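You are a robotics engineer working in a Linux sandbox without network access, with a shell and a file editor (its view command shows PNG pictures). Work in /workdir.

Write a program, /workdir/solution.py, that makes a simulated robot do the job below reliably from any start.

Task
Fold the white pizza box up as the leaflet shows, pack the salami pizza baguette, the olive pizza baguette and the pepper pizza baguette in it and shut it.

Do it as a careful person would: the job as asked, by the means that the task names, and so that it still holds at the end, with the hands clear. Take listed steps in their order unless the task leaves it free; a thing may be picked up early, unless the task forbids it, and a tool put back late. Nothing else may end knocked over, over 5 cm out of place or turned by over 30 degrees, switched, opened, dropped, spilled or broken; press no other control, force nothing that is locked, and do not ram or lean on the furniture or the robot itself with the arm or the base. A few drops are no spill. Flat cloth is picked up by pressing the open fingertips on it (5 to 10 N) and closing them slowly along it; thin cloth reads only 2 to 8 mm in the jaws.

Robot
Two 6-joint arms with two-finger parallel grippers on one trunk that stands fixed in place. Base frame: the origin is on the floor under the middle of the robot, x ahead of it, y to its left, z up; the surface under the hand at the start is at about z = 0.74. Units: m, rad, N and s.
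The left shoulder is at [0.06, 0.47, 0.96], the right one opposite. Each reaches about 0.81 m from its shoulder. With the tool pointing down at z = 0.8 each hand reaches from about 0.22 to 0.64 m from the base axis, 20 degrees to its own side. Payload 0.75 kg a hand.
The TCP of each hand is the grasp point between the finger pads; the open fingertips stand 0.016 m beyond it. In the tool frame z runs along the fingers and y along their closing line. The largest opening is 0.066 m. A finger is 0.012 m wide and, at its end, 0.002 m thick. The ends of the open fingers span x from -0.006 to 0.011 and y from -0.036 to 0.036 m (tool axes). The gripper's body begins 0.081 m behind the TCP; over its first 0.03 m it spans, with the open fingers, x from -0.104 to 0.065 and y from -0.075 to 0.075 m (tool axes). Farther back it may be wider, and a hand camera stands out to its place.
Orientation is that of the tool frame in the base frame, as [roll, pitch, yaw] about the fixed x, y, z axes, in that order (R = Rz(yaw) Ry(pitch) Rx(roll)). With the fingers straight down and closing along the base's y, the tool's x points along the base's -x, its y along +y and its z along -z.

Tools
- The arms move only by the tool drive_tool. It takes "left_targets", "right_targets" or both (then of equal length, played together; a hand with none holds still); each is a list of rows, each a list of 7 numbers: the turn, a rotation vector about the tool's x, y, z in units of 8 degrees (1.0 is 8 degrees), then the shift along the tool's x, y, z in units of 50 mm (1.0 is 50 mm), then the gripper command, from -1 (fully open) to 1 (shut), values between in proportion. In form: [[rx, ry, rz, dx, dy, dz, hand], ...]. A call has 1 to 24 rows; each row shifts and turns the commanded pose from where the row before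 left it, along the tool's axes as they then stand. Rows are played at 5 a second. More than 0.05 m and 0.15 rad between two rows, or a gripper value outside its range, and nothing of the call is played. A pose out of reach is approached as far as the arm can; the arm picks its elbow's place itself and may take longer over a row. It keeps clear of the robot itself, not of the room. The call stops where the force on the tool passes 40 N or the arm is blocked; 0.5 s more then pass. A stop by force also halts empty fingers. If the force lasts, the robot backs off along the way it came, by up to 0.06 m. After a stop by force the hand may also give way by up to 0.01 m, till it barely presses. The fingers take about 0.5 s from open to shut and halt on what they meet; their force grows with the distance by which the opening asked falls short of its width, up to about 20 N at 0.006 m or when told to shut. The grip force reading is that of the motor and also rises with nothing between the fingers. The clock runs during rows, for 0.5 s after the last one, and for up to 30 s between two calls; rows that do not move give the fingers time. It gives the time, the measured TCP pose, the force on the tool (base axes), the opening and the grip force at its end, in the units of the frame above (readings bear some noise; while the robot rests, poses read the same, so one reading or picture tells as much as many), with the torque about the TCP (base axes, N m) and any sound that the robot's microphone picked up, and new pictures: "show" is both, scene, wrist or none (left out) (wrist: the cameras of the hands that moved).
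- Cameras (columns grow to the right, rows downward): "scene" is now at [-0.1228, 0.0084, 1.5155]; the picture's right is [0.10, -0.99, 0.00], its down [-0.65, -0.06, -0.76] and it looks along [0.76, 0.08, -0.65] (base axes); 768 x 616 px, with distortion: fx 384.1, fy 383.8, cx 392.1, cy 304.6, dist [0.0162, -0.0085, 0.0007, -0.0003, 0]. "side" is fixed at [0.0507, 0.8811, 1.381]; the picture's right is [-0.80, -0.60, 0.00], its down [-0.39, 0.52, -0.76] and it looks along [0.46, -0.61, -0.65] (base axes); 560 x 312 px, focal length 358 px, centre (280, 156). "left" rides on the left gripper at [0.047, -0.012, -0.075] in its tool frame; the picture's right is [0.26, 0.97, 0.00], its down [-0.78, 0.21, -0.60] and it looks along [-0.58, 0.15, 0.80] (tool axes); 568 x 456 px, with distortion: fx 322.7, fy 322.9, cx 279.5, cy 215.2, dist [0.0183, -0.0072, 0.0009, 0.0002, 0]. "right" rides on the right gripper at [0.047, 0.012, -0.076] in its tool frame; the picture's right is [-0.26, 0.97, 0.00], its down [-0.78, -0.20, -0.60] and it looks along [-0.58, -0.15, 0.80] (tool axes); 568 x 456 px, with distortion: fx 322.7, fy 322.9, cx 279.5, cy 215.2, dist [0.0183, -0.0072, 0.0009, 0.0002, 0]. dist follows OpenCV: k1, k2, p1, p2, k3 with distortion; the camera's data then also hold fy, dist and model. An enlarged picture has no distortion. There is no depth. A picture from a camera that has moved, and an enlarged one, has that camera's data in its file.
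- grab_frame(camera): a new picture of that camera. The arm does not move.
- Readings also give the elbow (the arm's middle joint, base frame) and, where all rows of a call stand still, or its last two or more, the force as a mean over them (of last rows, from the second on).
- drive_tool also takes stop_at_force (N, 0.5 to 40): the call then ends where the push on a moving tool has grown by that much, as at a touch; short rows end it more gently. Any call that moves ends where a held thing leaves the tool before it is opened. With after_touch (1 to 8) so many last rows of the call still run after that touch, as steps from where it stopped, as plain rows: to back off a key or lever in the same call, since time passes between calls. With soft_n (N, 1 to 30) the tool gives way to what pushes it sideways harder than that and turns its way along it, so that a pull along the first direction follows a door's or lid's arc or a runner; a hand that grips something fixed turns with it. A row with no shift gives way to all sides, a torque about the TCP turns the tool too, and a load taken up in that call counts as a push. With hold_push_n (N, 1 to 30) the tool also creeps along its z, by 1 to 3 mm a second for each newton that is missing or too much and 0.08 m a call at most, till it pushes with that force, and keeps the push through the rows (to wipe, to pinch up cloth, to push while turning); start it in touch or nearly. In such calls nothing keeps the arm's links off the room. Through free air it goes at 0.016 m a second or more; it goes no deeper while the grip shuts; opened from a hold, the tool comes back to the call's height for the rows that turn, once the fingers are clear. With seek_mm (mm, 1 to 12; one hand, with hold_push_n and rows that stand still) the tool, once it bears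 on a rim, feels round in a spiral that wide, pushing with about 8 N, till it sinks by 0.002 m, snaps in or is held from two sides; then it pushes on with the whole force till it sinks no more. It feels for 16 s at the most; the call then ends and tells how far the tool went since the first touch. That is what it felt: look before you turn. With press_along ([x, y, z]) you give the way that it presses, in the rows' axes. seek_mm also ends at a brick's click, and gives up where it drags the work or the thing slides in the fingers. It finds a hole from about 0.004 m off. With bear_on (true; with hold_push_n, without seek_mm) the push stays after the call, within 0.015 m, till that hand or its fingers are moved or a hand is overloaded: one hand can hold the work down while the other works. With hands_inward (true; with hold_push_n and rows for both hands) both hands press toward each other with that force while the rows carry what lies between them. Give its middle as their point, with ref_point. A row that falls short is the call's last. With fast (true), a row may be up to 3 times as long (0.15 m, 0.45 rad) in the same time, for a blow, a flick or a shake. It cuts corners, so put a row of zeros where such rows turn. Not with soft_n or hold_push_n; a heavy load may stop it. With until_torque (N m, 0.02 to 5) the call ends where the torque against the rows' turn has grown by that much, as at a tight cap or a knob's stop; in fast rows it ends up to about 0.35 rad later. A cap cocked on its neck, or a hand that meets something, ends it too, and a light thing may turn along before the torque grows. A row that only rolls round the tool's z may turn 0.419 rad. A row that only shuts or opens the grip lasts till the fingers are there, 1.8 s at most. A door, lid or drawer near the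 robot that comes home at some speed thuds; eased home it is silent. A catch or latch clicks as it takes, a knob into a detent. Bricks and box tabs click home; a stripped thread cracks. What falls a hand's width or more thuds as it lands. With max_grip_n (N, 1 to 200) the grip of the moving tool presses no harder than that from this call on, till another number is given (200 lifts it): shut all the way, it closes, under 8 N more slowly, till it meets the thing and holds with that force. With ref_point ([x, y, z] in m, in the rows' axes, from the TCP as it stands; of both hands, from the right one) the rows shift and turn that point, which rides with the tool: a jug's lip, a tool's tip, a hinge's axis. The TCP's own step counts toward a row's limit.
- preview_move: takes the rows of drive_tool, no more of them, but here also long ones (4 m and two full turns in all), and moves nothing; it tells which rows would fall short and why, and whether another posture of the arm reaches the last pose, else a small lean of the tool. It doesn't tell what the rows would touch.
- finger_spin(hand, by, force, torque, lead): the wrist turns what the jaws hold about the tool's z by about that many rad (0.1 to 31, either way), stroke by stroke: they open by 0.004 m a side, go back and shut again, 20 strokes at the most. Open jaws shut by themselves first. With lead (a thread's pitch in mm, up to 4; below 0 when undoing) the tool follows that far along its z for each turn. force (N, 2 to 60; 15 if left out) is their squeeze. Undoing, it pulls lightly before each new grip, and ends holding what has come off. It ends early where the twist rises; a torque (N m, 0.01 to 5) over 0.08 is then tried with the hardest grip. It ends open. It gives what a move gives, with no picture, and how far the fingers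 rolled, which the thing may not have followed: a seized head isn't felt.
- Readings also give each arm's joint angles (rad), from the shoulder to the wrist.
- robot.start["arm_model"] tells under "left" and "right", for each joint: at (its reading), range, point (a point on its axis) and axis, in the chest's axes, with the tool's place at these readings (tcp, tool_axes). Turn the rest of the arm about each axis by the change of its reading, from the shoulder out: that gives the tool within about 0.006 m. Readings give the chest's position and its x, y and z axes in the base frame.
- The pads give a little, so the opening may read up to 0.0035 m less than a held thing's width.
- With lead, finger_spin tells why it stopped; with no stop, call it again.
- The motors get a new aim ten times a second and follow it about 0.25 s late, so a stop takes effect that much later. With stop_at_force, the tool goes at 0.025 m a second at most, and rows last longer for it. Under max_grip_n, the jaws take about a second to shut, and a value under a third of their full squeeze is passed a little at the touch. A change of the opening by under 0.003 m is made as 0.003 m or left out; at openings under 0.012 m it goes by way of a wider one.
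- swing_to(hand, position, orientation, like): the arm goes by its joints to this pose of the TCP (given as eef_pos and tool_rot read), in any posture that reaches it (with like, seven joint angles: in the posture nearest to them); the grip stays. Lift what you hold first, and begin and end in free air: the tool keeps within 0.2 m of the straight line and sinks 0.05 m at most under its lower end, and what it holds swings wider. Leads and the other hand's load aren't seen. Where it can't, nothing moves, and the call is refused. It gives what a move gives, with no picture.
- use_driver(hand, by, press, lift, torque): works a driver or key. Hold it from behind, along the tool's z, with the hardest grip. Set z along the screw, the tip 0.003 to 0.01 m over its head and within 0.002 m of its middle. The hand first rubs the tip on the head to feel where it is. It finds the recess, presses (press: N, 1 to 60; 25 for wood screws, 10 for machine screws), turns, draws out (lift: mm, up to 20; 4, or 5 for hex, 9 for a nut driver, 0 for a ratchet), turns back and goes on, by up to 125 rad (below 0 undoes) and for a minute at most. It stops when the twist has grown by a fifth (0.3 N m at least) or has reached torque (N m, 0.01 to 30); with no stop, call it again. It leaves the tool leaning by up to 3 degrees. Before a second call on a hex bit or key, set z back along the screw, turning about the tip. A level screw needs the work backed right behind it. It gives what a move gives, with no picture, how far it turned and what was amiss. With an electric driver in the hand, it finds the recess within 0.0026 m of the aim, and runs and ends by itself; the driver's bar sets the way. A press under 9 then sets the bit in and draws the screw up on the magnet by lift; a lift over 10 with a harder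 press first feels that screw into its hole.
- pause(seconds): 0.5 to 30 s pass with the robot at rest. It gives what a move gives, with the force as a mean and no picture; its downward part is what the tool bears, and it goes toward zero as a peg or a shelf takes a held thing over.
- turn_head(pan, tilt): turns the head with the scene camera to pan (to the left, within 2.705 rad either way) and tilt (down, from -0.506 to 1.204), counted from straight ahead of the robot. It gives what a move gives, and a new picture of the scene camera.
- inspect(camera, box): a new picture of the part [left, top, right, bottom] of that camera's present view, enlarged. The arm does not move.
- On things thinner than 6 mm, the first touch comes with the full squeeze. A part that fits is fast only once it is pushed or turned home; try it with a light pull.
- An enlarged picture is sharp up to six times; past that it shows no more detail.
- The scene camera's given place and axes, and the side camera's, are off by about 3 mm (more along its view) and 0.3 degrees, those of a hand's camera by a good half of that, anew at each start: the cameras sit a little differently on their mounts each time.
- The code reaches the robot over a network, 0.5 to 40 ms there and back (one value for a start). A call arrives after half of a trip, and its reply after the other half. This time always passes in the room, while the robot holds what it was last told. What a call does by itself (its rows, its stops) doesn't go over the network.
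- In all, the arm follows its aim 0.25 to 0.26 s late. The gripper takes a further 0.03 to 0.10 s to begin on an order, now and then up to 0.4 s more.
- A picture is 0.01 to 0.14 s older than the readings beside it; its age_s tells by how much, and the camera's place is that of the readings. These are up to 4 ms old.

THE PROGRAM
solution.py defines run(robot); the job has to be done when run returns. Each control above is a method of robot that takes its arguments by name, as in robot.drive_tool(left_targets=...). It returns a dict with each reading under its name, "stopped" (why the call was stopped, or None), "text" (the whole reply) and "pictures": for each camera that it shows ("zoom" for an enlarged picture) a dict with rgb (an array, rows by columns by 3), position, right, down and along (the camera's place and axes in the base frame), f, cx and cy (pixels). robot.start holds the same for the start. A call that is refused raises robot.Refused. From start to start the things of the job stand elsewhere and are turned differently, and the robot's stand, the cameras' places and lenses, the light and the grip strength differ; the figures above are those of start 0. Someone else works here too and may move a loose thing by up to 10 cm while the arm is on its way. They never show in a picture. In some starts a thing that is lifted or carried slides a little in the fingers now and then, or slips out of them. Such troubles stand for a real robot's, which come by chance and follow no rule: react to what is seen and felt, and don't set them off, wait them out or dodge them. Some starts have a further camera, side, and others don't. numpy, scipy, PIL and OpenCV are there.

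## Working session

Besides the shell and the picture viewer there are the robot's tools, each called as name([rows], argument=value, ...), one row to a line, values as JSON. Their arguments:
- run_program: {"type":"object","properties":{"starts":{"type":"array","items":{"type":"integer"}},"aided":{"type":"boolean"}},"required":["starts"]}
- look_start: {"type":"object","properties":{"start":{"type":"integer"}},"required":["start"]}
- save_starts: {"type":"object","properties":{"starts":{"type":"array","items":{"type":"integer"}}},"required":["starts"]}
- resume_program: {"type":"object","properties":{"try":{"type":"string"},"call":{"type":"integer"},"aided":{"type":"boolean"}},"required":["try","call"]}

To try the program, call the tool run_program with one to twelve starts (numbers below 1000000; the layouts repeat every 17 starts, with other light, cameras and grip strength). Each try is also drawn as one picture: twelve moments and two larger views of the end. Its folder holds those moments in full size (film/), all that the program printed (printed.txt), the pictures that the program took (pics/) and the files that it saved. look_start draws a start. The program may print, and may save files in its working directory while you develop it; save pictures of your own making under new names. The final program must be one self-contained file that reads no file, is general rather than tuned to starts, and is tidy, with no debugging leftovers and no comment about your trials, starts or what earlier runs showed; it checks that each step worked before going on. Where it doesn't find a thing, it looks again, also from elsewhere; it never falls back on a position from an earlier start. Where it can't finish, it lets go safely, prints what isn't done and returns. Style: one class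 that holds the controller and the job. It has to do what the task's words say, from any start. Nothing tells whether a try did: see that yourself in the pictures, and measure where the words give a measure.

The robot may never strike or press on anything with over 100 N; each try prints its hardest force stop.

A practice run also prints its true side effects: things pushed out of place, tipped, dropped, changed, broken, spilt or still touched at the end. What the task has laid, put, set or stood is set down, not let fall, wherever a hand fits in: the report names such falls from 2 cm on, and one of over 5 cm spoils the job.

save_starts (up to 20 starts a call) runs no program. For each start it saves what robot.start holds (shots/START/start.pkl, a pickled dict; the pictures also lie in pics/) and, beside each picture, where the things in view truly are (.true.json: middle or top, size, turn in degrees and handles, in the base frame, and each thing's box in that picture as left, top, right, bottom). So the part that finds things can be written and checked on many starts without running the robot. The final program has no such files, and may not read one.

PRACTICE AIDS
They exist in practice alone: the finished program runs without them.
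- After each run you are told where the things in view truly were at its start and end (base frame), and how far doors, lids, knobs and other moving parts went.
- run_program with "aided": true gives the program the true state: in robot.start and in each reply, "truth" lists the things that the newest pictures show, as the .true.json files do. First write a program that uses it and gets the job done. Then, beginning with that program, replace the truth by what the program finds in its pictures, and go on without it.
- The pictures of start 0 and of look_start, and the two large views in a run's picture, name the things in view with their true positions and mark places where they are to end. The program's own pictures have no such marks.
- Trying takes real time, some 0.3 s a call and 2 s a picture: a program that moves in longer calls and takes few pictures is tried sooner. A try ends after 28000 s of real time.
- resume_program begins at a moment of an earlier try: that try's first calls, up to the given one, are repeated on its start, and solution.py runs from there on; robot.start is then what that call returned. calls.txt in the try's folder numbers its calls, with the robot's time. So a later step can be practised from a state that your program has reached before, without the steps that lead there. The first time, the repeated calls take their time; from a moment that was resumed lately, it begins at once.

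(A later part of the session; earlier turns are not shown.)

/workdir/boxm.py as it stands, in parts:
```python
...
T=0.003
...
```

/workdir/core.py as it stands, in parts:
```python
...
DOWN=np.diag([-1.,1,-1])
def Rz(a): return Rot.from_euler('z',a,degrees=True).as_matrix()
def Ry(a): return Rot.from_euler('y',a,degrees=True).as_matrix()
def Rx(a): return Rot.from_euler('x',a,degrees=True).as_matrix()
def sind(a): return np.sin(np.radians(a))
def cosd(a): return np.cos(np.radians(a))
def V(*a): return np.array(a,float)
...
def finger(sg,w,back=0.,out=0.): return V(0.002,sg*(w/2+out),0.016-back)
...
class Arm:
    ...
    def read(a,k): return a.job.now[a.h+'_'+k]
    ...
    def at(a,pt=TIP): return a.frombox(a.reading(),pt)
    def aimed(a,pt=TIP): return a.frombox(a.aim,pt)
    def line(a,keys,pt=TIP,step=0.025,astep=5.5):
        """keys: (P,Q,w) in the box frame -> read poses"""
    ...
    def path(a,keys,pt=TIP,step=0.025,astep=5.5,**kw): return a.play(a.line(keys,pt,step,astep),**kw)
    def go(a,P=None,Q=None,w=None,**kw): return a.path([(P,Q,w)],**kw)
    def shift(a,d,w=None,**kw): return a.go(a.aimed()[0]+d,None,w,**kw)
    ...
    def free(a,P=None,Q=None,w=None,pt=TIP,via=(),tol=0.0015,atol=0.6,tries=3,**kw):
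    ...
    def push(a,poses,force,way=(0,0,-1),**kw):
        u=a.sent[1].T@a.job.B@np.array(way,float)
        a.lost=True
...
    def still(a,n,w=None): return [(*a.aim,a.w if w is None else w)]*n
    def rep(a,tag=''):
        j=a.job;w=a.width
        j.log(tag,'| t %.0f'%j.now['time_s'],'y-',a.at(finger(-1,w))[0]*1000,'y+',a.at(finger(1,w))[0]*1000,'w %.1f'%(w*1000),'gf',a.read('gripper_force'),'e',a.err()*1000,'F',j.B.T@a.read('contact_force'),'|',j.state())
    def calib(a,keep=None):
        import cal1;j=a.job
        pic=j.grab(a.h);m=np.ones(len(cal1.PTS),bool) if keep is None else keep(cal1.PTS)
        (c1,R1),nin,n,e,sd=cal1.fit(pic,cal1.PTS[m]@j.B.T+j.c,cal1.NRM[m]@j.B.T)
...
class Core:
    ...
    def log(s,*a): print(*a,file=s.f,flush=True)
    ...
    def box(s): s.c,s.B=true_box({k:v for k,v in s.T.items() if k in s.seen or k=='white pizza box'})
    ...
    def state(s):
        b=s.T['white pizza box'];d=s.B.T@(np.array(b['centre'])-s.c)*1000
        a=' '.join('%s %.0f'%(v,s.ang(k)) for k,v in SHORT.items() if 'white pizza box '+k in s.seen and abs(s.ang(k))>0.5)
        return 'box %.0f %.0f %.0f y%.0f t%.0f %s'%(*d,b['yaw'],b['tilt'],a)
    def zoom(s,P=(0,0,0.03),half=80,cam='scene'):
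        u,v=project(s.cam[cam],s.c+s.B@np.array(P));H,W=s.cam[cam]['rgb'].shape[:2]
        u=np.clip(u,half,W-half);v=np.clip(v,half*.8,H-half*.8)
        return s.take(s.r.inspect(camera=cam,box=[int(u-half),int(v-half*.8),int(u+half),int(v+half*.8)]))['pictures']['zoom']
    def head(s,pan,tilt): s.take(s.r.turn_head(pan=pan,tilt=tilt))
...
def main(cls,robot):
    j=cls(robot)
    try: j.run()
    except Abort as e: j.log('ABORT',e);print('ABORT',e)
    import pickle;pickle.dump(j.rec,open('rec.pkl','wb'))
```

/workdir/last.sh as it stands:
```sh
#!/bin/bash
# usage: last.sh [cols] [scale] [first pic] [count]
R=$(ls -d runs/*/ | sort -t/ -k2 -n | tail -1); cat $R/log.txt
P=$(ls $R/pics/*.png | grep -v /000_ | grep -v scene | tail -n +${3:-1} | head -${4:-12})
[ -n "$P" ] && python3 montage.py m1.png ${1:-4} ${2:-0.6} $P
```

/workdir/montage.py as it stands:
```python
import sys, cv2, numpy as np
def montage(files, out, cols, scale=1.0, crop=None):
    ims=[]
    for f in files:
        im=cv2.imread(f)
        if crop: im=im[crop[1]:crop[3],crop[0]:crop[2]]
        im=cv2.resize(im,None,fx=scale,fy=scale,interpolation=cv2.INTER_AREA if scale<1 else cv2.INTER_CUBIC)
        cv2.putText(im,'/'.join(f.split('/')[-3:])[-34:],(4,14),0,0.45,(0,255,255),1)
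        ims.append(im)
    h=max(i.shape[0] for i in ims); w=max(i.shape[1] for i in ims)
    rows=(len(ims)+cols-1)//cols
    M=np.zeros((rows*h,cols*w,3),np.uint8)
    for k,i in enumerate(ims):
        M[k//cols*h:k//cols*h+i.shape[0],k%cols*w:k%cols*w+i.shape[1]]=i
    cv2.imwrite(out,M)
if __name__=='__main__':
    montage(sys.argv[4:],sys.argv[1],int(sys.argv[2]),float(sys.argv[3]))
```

View /workdir/m1.png

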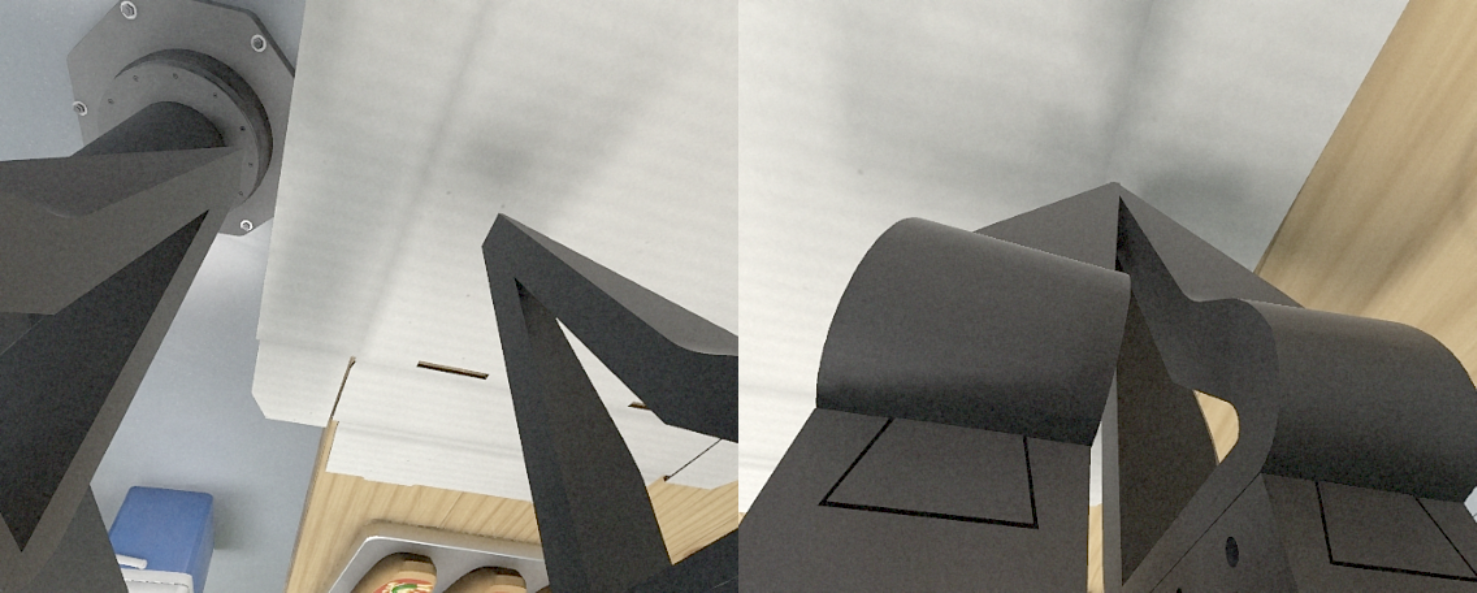

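```bash
cd /workdir && cat > solution.py <<'EOF'
import sys; sys.path.insert(0,'/workdir')
from core import *
Q0=Rz(-90)@DOWN
class J(Core):
    def drag(s,dx):
        a=s.L;Q=Q0
        a.free((-0.02,0.1,0.009),Q,0.0,via=[((-0.02,0.1,0.05),Q,0)]);a.push(a.still(5),6);a.push(a.line([(a.aimed()[0]+s.B.T@V(dx,0,0),None,None)],step=0.006),6);a.rep('drag');a.shift(V(0,0,0.04));s.box()
    def trial(s,sg,pitch,sq,force,gap0,X=0.099):
        a=s.L;w=0.060;phi=-5.5;cx=V(0.005*np.sign(pitch)*PS,0,0)
        pA=finger(-sg,w)+cx;pB=finger(sg,w)+cx;Q=lambda phi:Ry(-sg*phi)@Rx(pitch)@Q0
        a.free((sg*X,0,0.04),Q(phi),w,pt=pA,tol=0.004)
        a.free((sg*X,0,0.012),Q(phi),w,pt=pA,tol=0.002)
        a.push(a.still(5),force);zs=[]
        z=lambda:np.array([a.at(finger(k*sg,a.width)+cx)[0][2] for k in (-1,1)])*1000
        zs.append(z())
        for k in range(6):
            gap=zs[-1][0]-zs[-1][1]-gap0
            if gap<0.15: break
            phi+=max(0.3,gap*0.8);a.push(a.line([(None,Q(phi),w)],pB),force);zs.append(z())
        a.push(a.still(1,0.048),force,max_grip_n=sq);zs.append(z());w1=a.width;gf=a.read('gripper_force');st=s.state();xa=a.at(finger(-sg,a.width))[0][0]*1000
        pt=finger(-sg,a.width,out=0.002)+cx
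        a.push(a.line([(None,Q(phi+9),0.048)],pt,astep=1.5),force)
        s.log(sg,pitch,sq,force,'phi %.1f'%phi,zs[0],*zs[-2:],'xa %.0f'%xa,st,'w %.1f gf %.1f -> %.1f %.1f'%(w1*1000,gf,a.width*1000,a.read('gripper_force')),s.state())
        a.shift(V(0,0,0.03),0.06);s.box()
        if s.c[0]>0.435: s.drag(0.39-s.c[0])
    def run(s):
        s.R.free((0.3,-0.35,0.3),DOWN)
        s.head(0.45,0.9);s.box();a=s.L
        s.drag(-0.08);sg=1
        a.free((sg*0.08,0,0.05),Q0,0.062,pt=finger(-sg,0.062));a.calib()
        for t in [(0,12,14,3.3),(0,14,20,3.3),(0,8,14,3.1),(-35,12,14,3.3),(-35,8,14,3.0),(-35,8,14,2.5),(40,12,14,3.3),(40,8,14,3.0),(40,8,14,2.5)]: s.trial(sg,*t)
PS=1
def run(robot): main(J,robot)
EOF
python3 -c "
from core import *
Q0=Rz(-90)@DOWN
print(Q0, Rx(40)@Q0)"
```

```text
[[-0.  1.  0.]
 [ 1.  0.  0.]
 [ 0.  0. -1.]] [[-0.   1.   0. ]
 [ 0.8  0.   0.6]
 [ 0.6  0.  -0.8]]
```

```bash
cd /workdir && sed -i 's/^PS=1/PS=-1/; s/(40,12,14,3.3),(40,8,14,3.0),(40,8,14,2.5)/(-48,12,14,3.3),(-48,8,14,3.0),(25,8,14,3.1)/' solution.py
```

```text
(no output)
```

run_program(starts=[2], aided=true)

```text
start 2: the program ran to its end; ended at 146 s after 131 calls; force stops 0; side effects: none; picture: runs/017_start2/film.png
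truly, at the start (base frame, m): white pizza box middle [0.461, 0.281, 0.741], turned -3.0 degrees; salami pizza baguette middle [0.536, -0.107, 0.754], turned 87.0 degrees; white pizza box inside top [0.461, 0.283, 0.743], turned -3.0 degrees; olive pizza baguette middle [0.456, -0.097, 0.754], turned 85.0 degrees; pepper pizza baguette middle [0.377, -0.086, 0.754], turned 83.0 degrees; white pizza box left side middle [0.33, 0.287, 0.741], turned to 0.0 degrees (shut 90.0, open 0.0); white pizza box front wall middle [0.455, 0.15, 0.741], turned to -0.0 degrees (shut 90.0, open 0.0); white pizza box left front ear middle [0.324, 0.155, 0.741], turned to -0.0 degrees (shut 90.0, open 0.0); white pizza box wall top middle [0.454, 0.122, 0.741], turned to -0.0 degrees (shut 90.0, open 0.0); white pizza box left back ear middle [0.336, 0.418, 0.741], turned to 0.0 degrees (shut 90.0, open 0.0); white pizza box back wall middle [0.467, 0.412, 0.741], turned to 0.0 degrees (shut 90.0, open 0.0); baking tray middle [0.456, -0.097, 0.746], turned 85.0 degrees; white pizza box inner wall middle [0.453, 0.095, 0.741], turned to 0.0 degrees (shut 90.0, open 0.0); white pizza box right side middle [0.592, 0.275, 0.741], turned to 0.0 degrees (shut 90.0, open 0.0); white pizza box right front ear middle [0.586, 0.143, 0.741], turned to -0.0 degrees (shut 90.0, open 0.0); white pizza box right back ear middle [0.598, 0.406, 0.741], turned to 0.0 degrees (shut 90.0, open 0.0)
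truly, at the end (base frame, m): white pizza box middle [0.372, 0.287, 0.741], turned -6.0 degrees; salami pizza baguette middle [0.536, -0.107, 0.754], turned 87.0 degrees; white pizza box inside top [0.372, 0.289, 0.743], turned -6.0 degrees; olive pizza baguette middle [0.456, -0.097, 0.754], turned 85.0 degrees; pepper pizza baguette middle [0.377, -0.086, 0.754], turned 83.0 degrees; white pizza box right side middle [0.503, 0.272, 0.742], turned to 0.1 degrees (shut 90.0, open 0.0); white pizza box right front ear middle [0.488, 0.141, 0.742], turned to 0.2 degrees (shut 90.0, open 0.0); white pizza box right back ear middle [0.517, 0.402, 0.742], turned to 0.5 degrees (shut 90.0, open 0.0); white pizza box front wall middle [0.358, 0.156, 0.742], turned to 0.0 degrees (shut 90.0, open 0.0); white pizza box back wall middle [0.387, 0.417, 0.742], turned to 0.0 degrees (shut 90.0, open 0.0); white pizza box wall top middle [0.354, 0.129, 0.742], turned to 0.0 degrees (shut 90.0, open 0.0); white pizza box inner wall middle [0.351, 0.102, 0.742], turned to 0.0 degrees (shut 90.0, open 0.0); white pizza box left side middle [0.242, 0.302, 0.742], turned to 0.2 degrees (shut 90.0, open 0.0); white pizza box right lid wing middle [0.522, 0.532, 0.742], turned to 0.1 degrees (shut 90.0, open 0.0); white pizza box left front ear middle [0.227, 0.17, 0.742], turned to -0.0 degrees (shut 90.0, open 0.0); white pizza box lid middle [0.401, 0.543, 0.742], turned to -0.0 degrees (shut 90.0, open 0.0)
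truly, parts that move: white pizza box left side turns from 90 (shut) to 0 (open) degrees: 0 at the start, 0 to 0.2 on the way, 0.2 at the end; white pizza box front wall turns from 90 (shut) to 0 (open) degrees: -0 at the start, -0 to 0.1 on the way, 0 at the end; white pizza box left front ear turns from 90 (shut) to 0 (open) degrees: -0 at the start, -0 to -0 on the way, -0 at the end; white pizza box wall top turns from 90 (shut) to 0 (open) degrees: -0 at the start, -0 to -0 on the way, 0 at the end; white pizza box left back ear turns from 90 (shut) to 0 (open) degrees: 0 at the start, 0 to 0.2 on the way, 0.2 at the end; white pizza box back wall turns from 90 (shut) to 0 (open) degrees: 0 at the start, 0 to 0.1 on the way, 0 at the end; white pizza box inner wall turns from 90 (shut) to 0 (open) degrees: 0 at the start, 0 to 0 on the way, 0 at the end; white pizza box right side turns from 90 (shut) to 0 (open) degrees: 0 at the start, 0 to 1.4 on the way, 0.1 at the end
```

```bash
cd /workdir && ./last.sh 4 0.5
```

```text
drag | t 18 y- [-80.   93.3   2.8] y+ [-80.   93.3   2.8] w 0.0 gf 17.5 e [19.9 -2.9 -6.2] F [12.3 -0.1  9.4] | box -60 -5 1 y-2 t0 
calib 131 139 [0.7 0.7 1.2] [-1.8 -0.8  3. ] [-0.  -0.7 -1.2]
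1 0 12 14 phi -4.5 [4.4 0.6] [3.  0.2] [3.  0.7] xa 113 box 4 -1 1 y-2 t0  w 49.3 gf 3.0 -> 49.1 2.7 box 4 -1 1 y-2 t0 
1 0 14 20 phi -5.5 [4.  0.6] [4.  0.6] [3.2 0.6] xa 114 box 0 -1 1 y-2 t0  w 48.4 gf 1.2 -> 49.6 3.7 box 3 -1 2 y-2 t0 
1 0 8 14 phi -5.2 [4.  0.6] [3.3 0.3] [2.6 0.4] xa 114 box 3 -0 1 y-2 t0  w 48.9 gf 3.1 -> 48.7 3.1 box 3 -0 1 y-2 t0 
1 -35 12 14 phi -3.0 [6.5 1.4] [4.6 1.5] [4.6 2. ] xa 109 box 6 -2 1 y-2 t0  w 50.4 gf 6.7 -> 48.6 2.4 box 8 -2 1 y-3 t0 RS 1
1 -35 8 14 phi -4.8 [5.1 1.6] [4.9 2. ] [4.8 2.4] xa 115 box 8 -1 1 y-4 t0 RS 1 w 49.6 gf 3.0 -> 49.4 2.9 box 9 -2 1 y-4 t0 RS 1
1 -35 8 14 phi -2.3 [6.7 1.8] [4.7 2.2] [4.5 3.1] xa 112 box 8 -1 1 y-6 t0 RS 1 w 49.6 gf 3.5 -> 49.0 2.3 box 8 -1 1 y-6 t0 RS 1
1 -48 12 14 phi -4.5 [6.2 2.4] [6.1 2.9] [5.5 3. ] xa 114 box -0 0 1 y-6 t0  w 48.0 gf 0.1 -> 47.5 0.0 box -0 0 1 y-6 t0 
1 -48 8 14 phi -3.5 [6.6 2.3] [5.9 2.8] [5.5 2.9] xa 112 box -2 -0 1 y-6 t0  w 48.2 gf 0.1 -> 47.7 0.2 box -2 -0 1 y-6 t0 
1 25 8 14 phi -4.8 [5.3 1.3] [3.5 0.7] [2.8 1. ] xa 114 box 2 -1 1 y-6 t0  w 49.8 gf 4.1 -> 48.9 1.3 box 3 -1 1 y-6 t0 
```

```bash
cd /workdir && cat >> core.py <<'EOF'
def lean(job,h,P,tilt,spin=0):
    """tool pointing away from the shoulder, in the box frame"""
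    d=job.c+job.B@np.array(P)-kin.SH[h]
    return job.B.T@Rz(np.degrees(np.arctan2(d[1],d[0])))@Ry(-tilt)@DOWN@Rz(spin)
EOF
cat > solution.py <<'EOF'
import sys; sys.path.insert(0,'/workdir')
from core import *
Q0=Rz(-90)@DOWN
class J(Core):
    def drag(s,dx):
        a=s.L;Q=Q0
        a.free((-0.02,0.1,0.009),Q,0.0,via=[((-0.02,0.1,0.05),Q,0)]);a.push(a.still(5),6);a.push(a.line([(a.aimed()[0]+s.B.T@V(dx,0,0),None,None)],step=0.006),6);a.rep('drag');a.shift(V(0,0,0.04));s.box()
    def trial(s,sg,tilt,pitch,deep,top):
        a=s.L;w=0.066;Y=-0.03
        pB=finger(sg,w)+V(-0.005*np.sign(pitch),0,0);Q=Ry(sg*tilt)@Rx(pitch)@Q0
        a.free((sg*0.164,Y,0.05),Q,w,pt=pB,tol=0.004)
        a.free((sg*0.164,Y,0.006),Q,w,pt=pB,tol=0.002)
        a.go((sg*0.164,Y,-0.002),pt=pB,step=0.003)
        a.go((sg*(0.156-deep),Y,-0.002),pt=pB,step=0.003);s.log(tilt,pitch,deep,a.at(pB)[0]*1000,s.state())
        for th in (6,12,top):
            a.go((sg*(0.1065+0.0495*cosd(th)-deep),Y,0.0495*sind(th)),pt=pB,step=0.002);s.log('     ',th,a.at(pB)[0]*1000,s.B.T@a.read('contact_force'),s.state())
        a.go((sg*0.168,Y,0.03),pt=pB);s.box();s.log('     ',s.state())
    def run(s):
        s.R.free((0.3,-0.25,0.3),DOWN)
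        s.head(0.45,0.9);s.box();a=s.L;b=s.R
        s.drag(-0.08);sg=1
        a.free((sg*0.08,0,0.05),Q0,0.062,pt=finger(-sg,0.062));a.calib()
        P=V(0.0,-0.135,0.012);Q=lean(s,'right',P,48)
        b.free(P,Q,0.03,via=[(P+V(0,-0.03,0.06),Q,0.03)]);b.rep('above');b.push(b.still(8),14,bear_on=True);b.rep('hold');s.box()
        for t in [(0,0,0.006,18),(0,-30,0.006,18),(10,0,0.006,18),(20,0,0.006,18),(20,-30,0.006,18),(30,-20,0.004,18)]: s.trial(sg,*t)
        s.zoom((0,0,0),110)
def run(robot): main(J,robot)
EOF
```

```text
(no output)
```

run_program(starts=[2], aided=true)

```text
start 2: the program ran to its end; ended at 102 s after 81 calls; force stops 0; side effects: pizza carton front is still touched; picture: runs/018_start2/film.png
truly, at the start (base frame, m): white pizza box middle [0.461, 0.281, 0.741], turned -3.0 degrees; salami pizza baguette middle [0.536, -0.107, 0.754], turned 87.0 degrees; white pizza box inside top [0.461, 0.283, 0.743], turned -3.0 degrees; olive pizza baguette middle [0.456, -0.097, 0.754], turned 85.0 degrees; pepper pizza baguette middle [0.377, -0.086, 0.754], turned 83.0 degrees; white pizza box left side middle [0.33, 0.287, 0.741], turned to 0.0 degrees (shut 90.0, open 0.0); white pizza box front wall middle [0.455, 0.15, 0.741], turned to -0.0 degrees (shut 90.0, open 0.0); white pizza box left front ear middle [0.324, 0.155, 0.741], turned to -0.0 degrees (shut 90.0, open 0.0); white pizza box wall top middle [0.454, 0.122, 0.741], turned to -0.0 degrees (shut 90.0, open 0.0); white pizza box left back ear middle [0.336, 0.418, 0.741], turned to 0.0 degrees (shut 90.0, open 0.0); white pizza box back wall middle [0.467, 0.412, 0.741], turned to 0.0 degrees (shut 90.0, open 0.0); baking tray middle [0.456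, -0.097, 0.746], turned 85.0 degrees; white pizza box inner wall middle [0.453, 0.095, 0.741], turned to 0.0 degrees (shut 90.0, open 0.0); white pizza box right side middle [0.592, 0.275, 0.741], turned to 0.0 degrees (shut 90.0, open 0.0); white pizza box right front ear middle [0.586, 0.143, 0.741], turned to -0.0 degrees (shut 90.0, open 0.0); white pizza box right back ear middle [0.598, 0.406, 0.741], turned to 0.0 degrees (shut 90.0, open 0.0)
truly, at the end (base frame, m): white pizza box middle [0.379, 0.284, 0.742], turned 2.0 degrees; salami pizza baguette middle [0.536, -0.107, 0.754], turned 87.0 degrees; white pizza box inside top [0.379, 0.286, 0.743], turned 2.0 degrees; olive pizza baguette middle [0.456, -0.097, 0.754], turned 85.0 degrees; pepper pizza baguette middle [0.377, -0.086, 0.754], turned 83.0 degrees; white pizza box front wall middle [0.383, 0.153, 0.741], turned to 0.1 degrees (shut 90.0, open 0.0); white pizza box wall top middle [0.384, 0.125, 0.741], turned to 0.1 degrees (shut 90.0, open 0.0); white pizza box inner wall middle [0.385, 0.098, 0.742], turned to 0.0 degrees (shut 90.0, open 0.0); white pizza box right side middle [0.51, 0.288, 0.742], turned to 0.7 degrees (shut 90.0, open 0.0); white pizza box right front ear middle [0.514, 0.156, 0.742], turned to 1.1 degrees (shut 90.0, open 0.0); white pizza box left front ear middle [0.252, 0.148, 0.742], turned to -0.0 degrees (shut 90.0, open 0.0); white pizza box right back ear middle [0.506, 0.419, 0.742], turned to 0.2 degrees (shut 90.0, open 0.0); white pizza box left side middle [0.248, 0.28, 0.742], turned to 0.1 degrees (shut 90.0, open 0.0); white pizza box back wall middle [0.375, 0.416, 0.742], turned to -0.2 degrees (shut 90.0, open 0.0); baking tray middle [0.456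, -0.097, 0.746], turned 85.0 degrees; white pizza box left back ear middle [0.244, 0.411, 0.742], turned to 0.2 degrees (shut 90.0, open 0.0)
truly, parts that move: white pizza box left side turns from 90 (shut) to 0 (open) degrees: 0 at the start, 0 to 0.1 on the way, 0.1 at the end; white pizza box front wall turns from 90 (shut) to 0 (open) degrees: -0 at the start, -0 to 3.3 on the way, 0.1 at the end; white pizza box left front ear turns from 90 (shut) to 0 (open) degrees: -0 at the start, -0 to -0 on the way, -0 at the end; white pizza box wall top turns from 90 (shut) to 0 (open) degrees: -0 at the start, -0 to 0.1 on the way, 0.1 at the end; white pizza box left back ear turns from 90 (shut) to 0 (open) degrees: 0 at the start, 0 to 0.2 on the way, 0.2 at the end; white pizza box back wall turns from 90 (shut) to 0 (open) degrees: 0 at the start, -2.5 to 0.1 on the way, -0.2 at the end; white pizza box inner wall turns from 90 (shut) to 0 (open) degrees: 0 at the start, 0 to 0 on the way, 0 at the end; white pizza box right side turns from 90 (shut) to 0 (open) degrees: 0 at the start, 0 to 7.9 on the way, 0.7 at the end
```

```bash
cd /workdir && ./last.sh 2 0.8
```

```text
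drag | t 14 y- [-83.7  93.7   2.7] y+ [-83.7  93.7   2.7] w 0.0 gf 17.6 e [16.2 -2.6 -6.3] F [13.8 -0.9 10.5] | box -65 -5 1 y-2 t0 
calib 132 140 [0.8 0.7 1.3] [-1.9 -0.3  3. ] [-0.1 -0.7 -1.2]
above | t 26 y- [  14.1 -142.1   12.6] y+ [ -14.3 -128.3   12.5] w 31.6 gf 0.1 e [-0.1 -0.2  0.6] F [ -6.  -12.3   3.9] | box -0 -0 2 y-2 t0 
hold | t 28 y- [  18.5 -131.9    9.7] y+ [  -9.7 -118.     9.9] w 31.4 gf 0.0 e [ 4.4 10.1 -2.2] F [-3.5 -7.3 13.8] | box -0 -0 1 y-2 t0 
0 0 0.006 [154.9 -28.5   4. ] box -0 -0 1 y-2 t0 
      6 [148.6 -28.    3. ] [ 6.9 -2.2 -5. ] box -0 -0 1 y-2 t0 
      12 [148.  -27.9   6.2] [11.6 -5.3 -4.5] box -0 -0 1 y-2 t0 
      18 [145.7 -27.9  11.6] [10.8 -4.5 -5.3] box -0 -0 1 y-2 t0 
      box -0 -0 1 y-2 t0 
0 -30 0.006 [157.9 -30.3   6. ] box 1 -0 1 y-2 t0 
      6 [150.4 -30.    4.7] [ 9.  -2.2 -4.7] box 1 -0 1 y-2 t0 
      12 [147.4 -30.7   7.1] [ 8.  -2.2 -6.1] box 1 -0 1 y-2 t0 
      18 [146.4 -31.   12.8] [ 9.7 -3.1 -5.3] box 1 -0 1 y-2 t0 
      box 0 -0 1 y-2 t0 
10 0 0.006 [153.4 -31.5   0.8] box 0 -0 1 y-2 t0 
      6 [152.5 -30.7   5.1] [17.4 -6.  -7.9] box -1 1 2 y-2 t0 RS 4 BW -1
      12 [149.3 -26.9   7.5] [ 7.2  0.2 -7.4] box -5 1 3 y-1 t1 RS 6 RF 1 FW 1 BW -1
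      18 [146.4 -32.5  13.7] [12.2 -4.8 -5.6] box -5 1 2 y-1 t0 RF 1
      box -0 0 2 y-1 t0 RF 1
20 0 0.006 [153.2 -29.1   1.8] box -0 0 2 y-1 t0 RF 1
      6 [151.3 -26.3   4.1] [20.4 -5.4 -6.9] box -2 1 2 y0 t0 RS 3 RF 1
      12 [150.9 -26.1   7.8] [20.5 -5.7 -7.1] box -3 1 3 y0 t1 RS 6 RF 1 FW 1 BW -1
      18 [145.9 -29.5  12.6] [15.3 -6.1 -5.3] box -3 1 2 y0 t0 RF 1
      box -0 0 2 y0 t0 RF 1
20 -30 0.006 [153.5 -29.8   2.1] box -0 0 2 y0 t0 RF 1
      6 [151.8 -27.8   4.7] [12.6 -2.5 -7.1] box -1 0 2 y1 t0 RS 2 RF 1
      12 [151.2 -27.4   8.8] [17.  -3.  -8.3] box -2 1 4 y1 t1 RS 6 RF 1 FW 1 BW -2
      18 [150.5 -27.   13.6] [17.1 -1.6 -9.5] box -2 1 7 y1 t3 RS 8 RF 3 FW 3 BW -2
      box 0 0 2 y1 t0 RF 1
30 -20 0.004 [155.4 -30.2   2.6] box 0 0 2 y1 t0 RF 1
      6 [152.9 -29.5   4.1] [12.9 -0.4 -6.8] box 0 0 2 y2 t0 RS 2 RF 1
      12 [152.5 -29.    8.4] [19.7 -3.7 -7.4] box -1 0 3 y2 t1 RS 5 RF 1 FW 1 BW -1
      18 [147.8 -30.9  12.6] [15.3 -5.2 -5.2] box -1 0 2 y2 t0 RS 1 RF 1
      box -0 -0 2 y2 t0 RS 1 RF 1
```

```bash
cd /workdir && ls && cat core.py
```

```text
__pycache__
boxm.py
cal1.py
core.py
dev.py
geo0.py
id1.py
id2.py
id3.py
id4.py
id5.py
id6.py
id7.py
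kin.py
last.sh
m1.png
m2.png
montage.py
pics
runs
shots
solution.py
start0
import numpy as np, cv2, kin
from scipy.spatial.transform import Rotation as Rot
from boxm import *
np.set_printoptions(precision=1,suppress=True,linewidth=170)
DOWN=np.diag([-1.,1,-1])
def Rz(a): return Rot.from_euler('z',a,degrees=True).as_matrix()
def Ry(a): return Rot.from_euler('y',a,degrees=True).as_matrix()
def Rx(a): return Rot.from_euler('x',a,degrees=True).as_matrix()
def sind(a): return np.sin(np.radians(a))
def cosd(a): return np.cos(np.radians(a))
def V(*a): return np.array(a,float)
def grip(w): return float(np.clip(1-2*w/0.066,-1,1))
def rotvec(R): return Rot.from_matrix(R).as_rotvec()
def rotmat(w): return Rot.from_rotvec(w).as_matrix()
LO=V(-3.0,-1.75,0.2,-3.0,0.12,-3.0);HI=V(3.0,1.2,3.0,3.0,2.17,3.0)
def lagmodel(q,way):
    d=kin.L1*np.sin(q[1]+kin.A1)+kin.L2*np.sin(q[1]+q[2])-0.42
    return np.radians(V(0,-0.42-3.6*d,0.15+1.9*d,0,-0.15-1.3*d,0)+way*V(0.15,0.95+2.1*d,0.45,0.25,0.3,0.2))
SHORT={'left side':'LS','right side':'RS','left front ear':'LF','right front ear':'RF','left back ear':'LB','right back ear':'RB','front wall':'FW','wall top':'WT','inner wall':'IW','back wall':'BW','lid':'LID','left lid wing':'LW','right lid wing':'RW','lid flap':'FL'}
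TIP=V(0.002,0,0.016)
def finger(sg,w,back=0.,out=0.): return V(0.002,sg*(w/2+out),0.016-back)
class Abort(Exception): pass
class Arm:
    def __init__(a,job,h):
        a.job=job;a.h=h;a.way=np.zeros(6);a.bias=(np.zeros(3),np.eye(3));a.extra=np.zeros(6);a.lost=False
        a.w=a.width;a.sync()
    def read(a,k): return a.job.now[a.h+'_'+k]
    @property
    def width(a): return a.read('grip_width')
    @property
    def joints(a): return np.delete(a.read('joint angles'),2)
    def reading(a): return np.array(a.read('eef_pos')),Rot.from_euler('xyz',a.read('tool_rot')).as_matrix()
    def sync(a): a.sent=a.reading();a.aim=a.reading();a.q=a.solve(*a.aim,check=False);a.ext=a.q.copy();a.way=np.zeros(6);a.extra=np.zeros(6);a.lead=np.zeros(6);a.lost=False
    def solve(a,p,R,check=True):
        q=kin.ik(a.h,p,R)
        if check and (q is None or (q<LO).any() or (q>HI).any()): raise Abort('out of reach %s %s %s'%(a.h,p*1000,q if q is None else np.degrees(q)))
        return q
    # box frame <-> read frame
    def toread(a,P,Q,pt):
        j=a.job;R=j.B@Q;return j.c+j.B@np.array(P)-R@pt-a.bias[0],a.bias[1].T@R
    def frombox(a,pose,pt=TIP):
        j=a.job;R=a.bias[1]@pose[1];return j.B.T@(pose[0]+a.bias[0]+R@pt-j.c),j.B.T@R
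    def at(a,pt=TIP): return a.frombox(a.reading(),pt)
    def aimed(a,pt=TIP): return a.frombox(a.aim,pt)
    def line(a,keys,pt=TIP,step=0.025,astep=5.5):
        """keys: (P,Q,w) in the box frame -> read poses"""
        (p,R),w0=a.aimed(pt),a.w;out=[]
        for P,Q,w in keys:
            P=p if P is None else np.array(P,float);Q=R if Q is None else Q;w=w0 if w is None else w
            v=rotvec(R.T@Q);n=int(max(1,np.ceil(np.linalg.norm(P-p)/step),np.ceil(np.degrees(np.linalg.norm(v))/astep)))
            out+=[(*a.toread(p+(P-p)*k/n,R@rotmat(v*k/n),pt),w0+(w-w0)*k/n) for k in range(1,n+1)]
            p,R,w0=P,Q,w
        return out
    def rows(a,poses,lead=True):
        out=[]
        for p,R,w in poses:
            q=a.solve(p,R);d=q-a.ext
            if lead is True:
                flip=(d*a.way<=0)&(np.abs(d)>np.radians(0.06));a.way=np.where(flip,np.sign(d),a.way);a.ext=np.where(d*a.way>0,q,a.ext)
                a.lead=lagmodel(q,a.way)+a.extra
            else: a.ext=q
            a.q=q;a.aim=(p,R);a.w=w
            P,Q=kin.fk(a.h,q+a.lead)
            p0,R0=a.sent;v=rotvec(R0.T@Q);n=int(max(1,np.ceil(np.linalg.norm(P-p0)/0.049),np.ceil(np.linalg.norm(v)/0.148)))
            for k in range(n): out.append([float(x) for x in (*(v/n/np.radians(8)),*((R0@rotmat(v*k/n)).T@(P-p0)/n/0.05),grip(w))])
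            a.sent=(P,Q)
        return out
    def play(a,poses,lead=True,**kw):
        for p,R,w in poses: a.solve(p,R)
        rows=a.rows(poses,lead);j=a.job
        for i in range(0,len(rows),24):
            k=dict(kw)
            if i+24<len(rows): k.pop('show',None)
            j.take(j.r.drive_tool(**{a.h+'_targets':rows[i:i+24]},**k))
            if j.now['stopped']: a.sync();return False
            if 'out of reach' in j.now['text']: raise Abort('short')
        return True
    def path(a,keys,pt=TIP,step=0.025,astep=5.5,**kw): return a.play(a.line(keys,pt,step,astep),**kw)
    def go(a,P=None,Q=None,w=None,**kw): return a.path([(P,Q,w)],**kw)
    def shift(a,d,w=None,**kw): return a.go(a.aimed()[0]+d,None,w,**kw)
    def err(a):
        p,R=a.reading();return a.job.B.T@(p+R@TIP-a.aim[0]-a.aim[1]@TIP)
    def free(a,P=None,Q=None,w=None,pt=TIP,via=(),tol=0.0015,atol=0.6,tries=3,**kw):
        if a.lost: a.resync()
        poses=a.line(list(via)+[(P,Q,w)],pt)
        if len(poses)>1:
            (p,R,_),(p1,R1,w1)=poses[-2:];v=rotvec(R.T@R1)
            poses[-1:]=[(p+(p1-p)*k,R@rotmat(v*k),w1) for k in (.6,.88,1)]
        if len(poses)>6: a.extra*=0
        a.play(poses,**kw);es=[]
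        for k in range(tries+1):
            ang=np.degrees(np.linalg.norm(rotvec(a.reading()[1].T@a.aim[1])));es.append(np.r_[a.err()*1000,ang])
            if k==tries or np.linalg.norm(a.err())<tol and ang<atol: break
            e=a.q-a.solve(*a.reading(),check=False);e=np.where(np.abs(e)>np.radians(0.07),e,0)
            back=e*a.way<0
            a.extra=np.clip(a.extra+np.where(back,-0.3*np.sign(e)*np.abs(lagmodel(a.q,1)-lagmodel(a.q,0)),0.9*e),-0.025,0.025)
            a.way=np.where(e!=0,np.sign(e),a.way);a.ext=a.q.copy();a.play(a.still(1))
        if a.job.verbose: a.job.log('   free',*es)
    def resync(a):
        j=a.job;p,R=a.reading()
        j.take(j.r.swing_to(hand=a.h,position=[float(x) for x in p],orientation=[float(x) for x in a.read('tool_rot')],like=a.read('joint angles')));a.sync()
    def press(a,pt,depth=0.006,z0=None):
        """lower until the aim lies `depth` under where the tool rests"""
        for k in range(5):
            e=a.err()[2]
            if k and abs(e-depth)<0.0012: break
            a.shift(V(0,0,-(depth-e)) if k or z0 is None else V(0,0,z0-depth-a.aimed(pt)[0][2]),step=0.004)
    def push(a,poses,force,way=(0,0,-1),**kw):
        u=a.sent[1].T@a.job.B@np.array(way,float)
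        a.lost=True
        return a.play(poses,lead='keep',hold_push_n=force,press_along=[float(x) for x in u],**kw)
    def still(a,n,w=None): return [(*a.aim,a.w if w is None else w)]*n
    def rep(a,tag=''):
        j=a.job;w=a.width
        j.log(tag,'| t %.0f'%j.now['time_s'],'y-',a.at(finger(-1,w))[0]*1000,'y+',a.at(finger(1,w))[0]*1000,'w %.1f'%(w*1000),'gf',a.read('gripper_force'),'e',a.err()*1000,'F',j.B.T@a.read('contact_force'),'|',j.state())
    def calib(a,keep=None):
        import cal1;j=a.job
        pic=j.grab(a.h);m=np.ones(len(cal1.PTS),bool) if keep is None else keep(cal1.PTS)
        (c1,R1),nin,n,e,sd=cal1.fit(pic,cal1.PTS[m]@j.B.T+j.c,cal1.NRM[m]@j.B.T)
        c0,R0=cam_pose(pic);D=R1@R0.T;p=a.reading()[0];b=c1+D@(p-c0)-p;a.bias=(b*V(1,1,0),D)
        j.log('calib',nin,n,sd[:3]*1000,j.B.T@b*1000,j.B.T@np.degrees(rotvec(D)))
class Core:
    verbose=False
    def __init__(s,robot):
        s.r=robot;s.now=robot.start;s.T={};s.f=open('log.txt','w');s.cam={};s.rec=[];s.take(robot.start)
        s.L=Arm(s,'left');s.R=Arm(s,'right');s.c=V(0,0,.74);s.B=np.eye(3)
    def log(s,*a): print(*a,file=s.f,flush=True)
    def take(s,r):
        if 'left_eef_pos' in r: s.now=r
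        for t in r.get('truth') or []: s.T[t['name']]=t
        s.seen=[t['name'] for t in r.get('truth') or []]
        for k,p in (r.get('pictures') or {}).items(): s.cam[k]=p
        if hasattr(s,'R') and 'left_eef_pos' in r: s.rec.append((r['time_s'],[(kin.ik(a.h,*a.sent),a.joints,np.r_[a.read('contact_force'),a.read('torque')],a.way.copy(),a.reading()) for a in (s.L,s.R)]))
        extra=[l for l in r['text'].split('\n') if l and not l.startswith(('left_','right_','time_s','chest','head pan','left joints','right joints','stops so'))]
        if extra and 'left_eef_pos' in r and r is not s.r.start: s.log('   text:',' / '.join(extra)[:260])
        return r
    def box(s): s.c,s.B=true_box({k:v for k,v in s.T.items() if k in s.seen or k=='white pizza box'})
    def ang(s,n): return s.T['white pizza box '+n]['now']
    def state(s):
        b=s.T['white pizza box'];d=s.B.T@(np.array(b['centre'])-s.c)*1000
        a=' '.join('%s %.0f'%(v,s.ang(k)) for k,v in SHORT.items() if 'white pizza box '+k in s.seen and abs(s.ang(k))>0.5)
        return 'box %.0f %.0f %.0f y%.0f t%.0f %s'%(*d,b['yaw'],b['tilt'],a)
    def zoom(s,P=(0,0,0.03),half=80,cam='scene'):
        u,v=project(s.cam[cam],s.c+s.B@np.array(P));H,W=s.cam[cam]['rgb'].shape[:2]
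        u=np.clip(u,half,W-half);v=np.clip(v,half*.8,H-half*.8)
        return s.take(s.r.inspect(camera=cam,box=[int(u-half),int(v-half*.8),int(u+half),int(v+half*.8)]))['pictures']['zoom']
    def head(s,pan,tilt): s.take(s.r.turn_head(pan=pan,tilt=tilt))
    def grab(s,cam): return s.take(s.r.grab_frame(camera=cam))['pictures'][cam]
    def pause(s,t): s.take(s.r.pause(seconds=t))
def main(cls,robot):
    j=cls(robot)
    try: j.run()
    except Abort as e: j.log('ABORT',e);print('ABORT',e)
    import pickle;pickle.dump(j.rec,open('rec.pkl','wb'))
def lean(job,h,P,tilt,spin=0):
    """tool pointing away from the shoulder, in the box frame"""
    d=job.c+job.B@np.array(P)-kin.SH[h]
    return job.B.T@Rz(np.degrees(np.arctan2(d[1],d[0])))@Ry(-tilt)@DOWN@Rz(spin)
```

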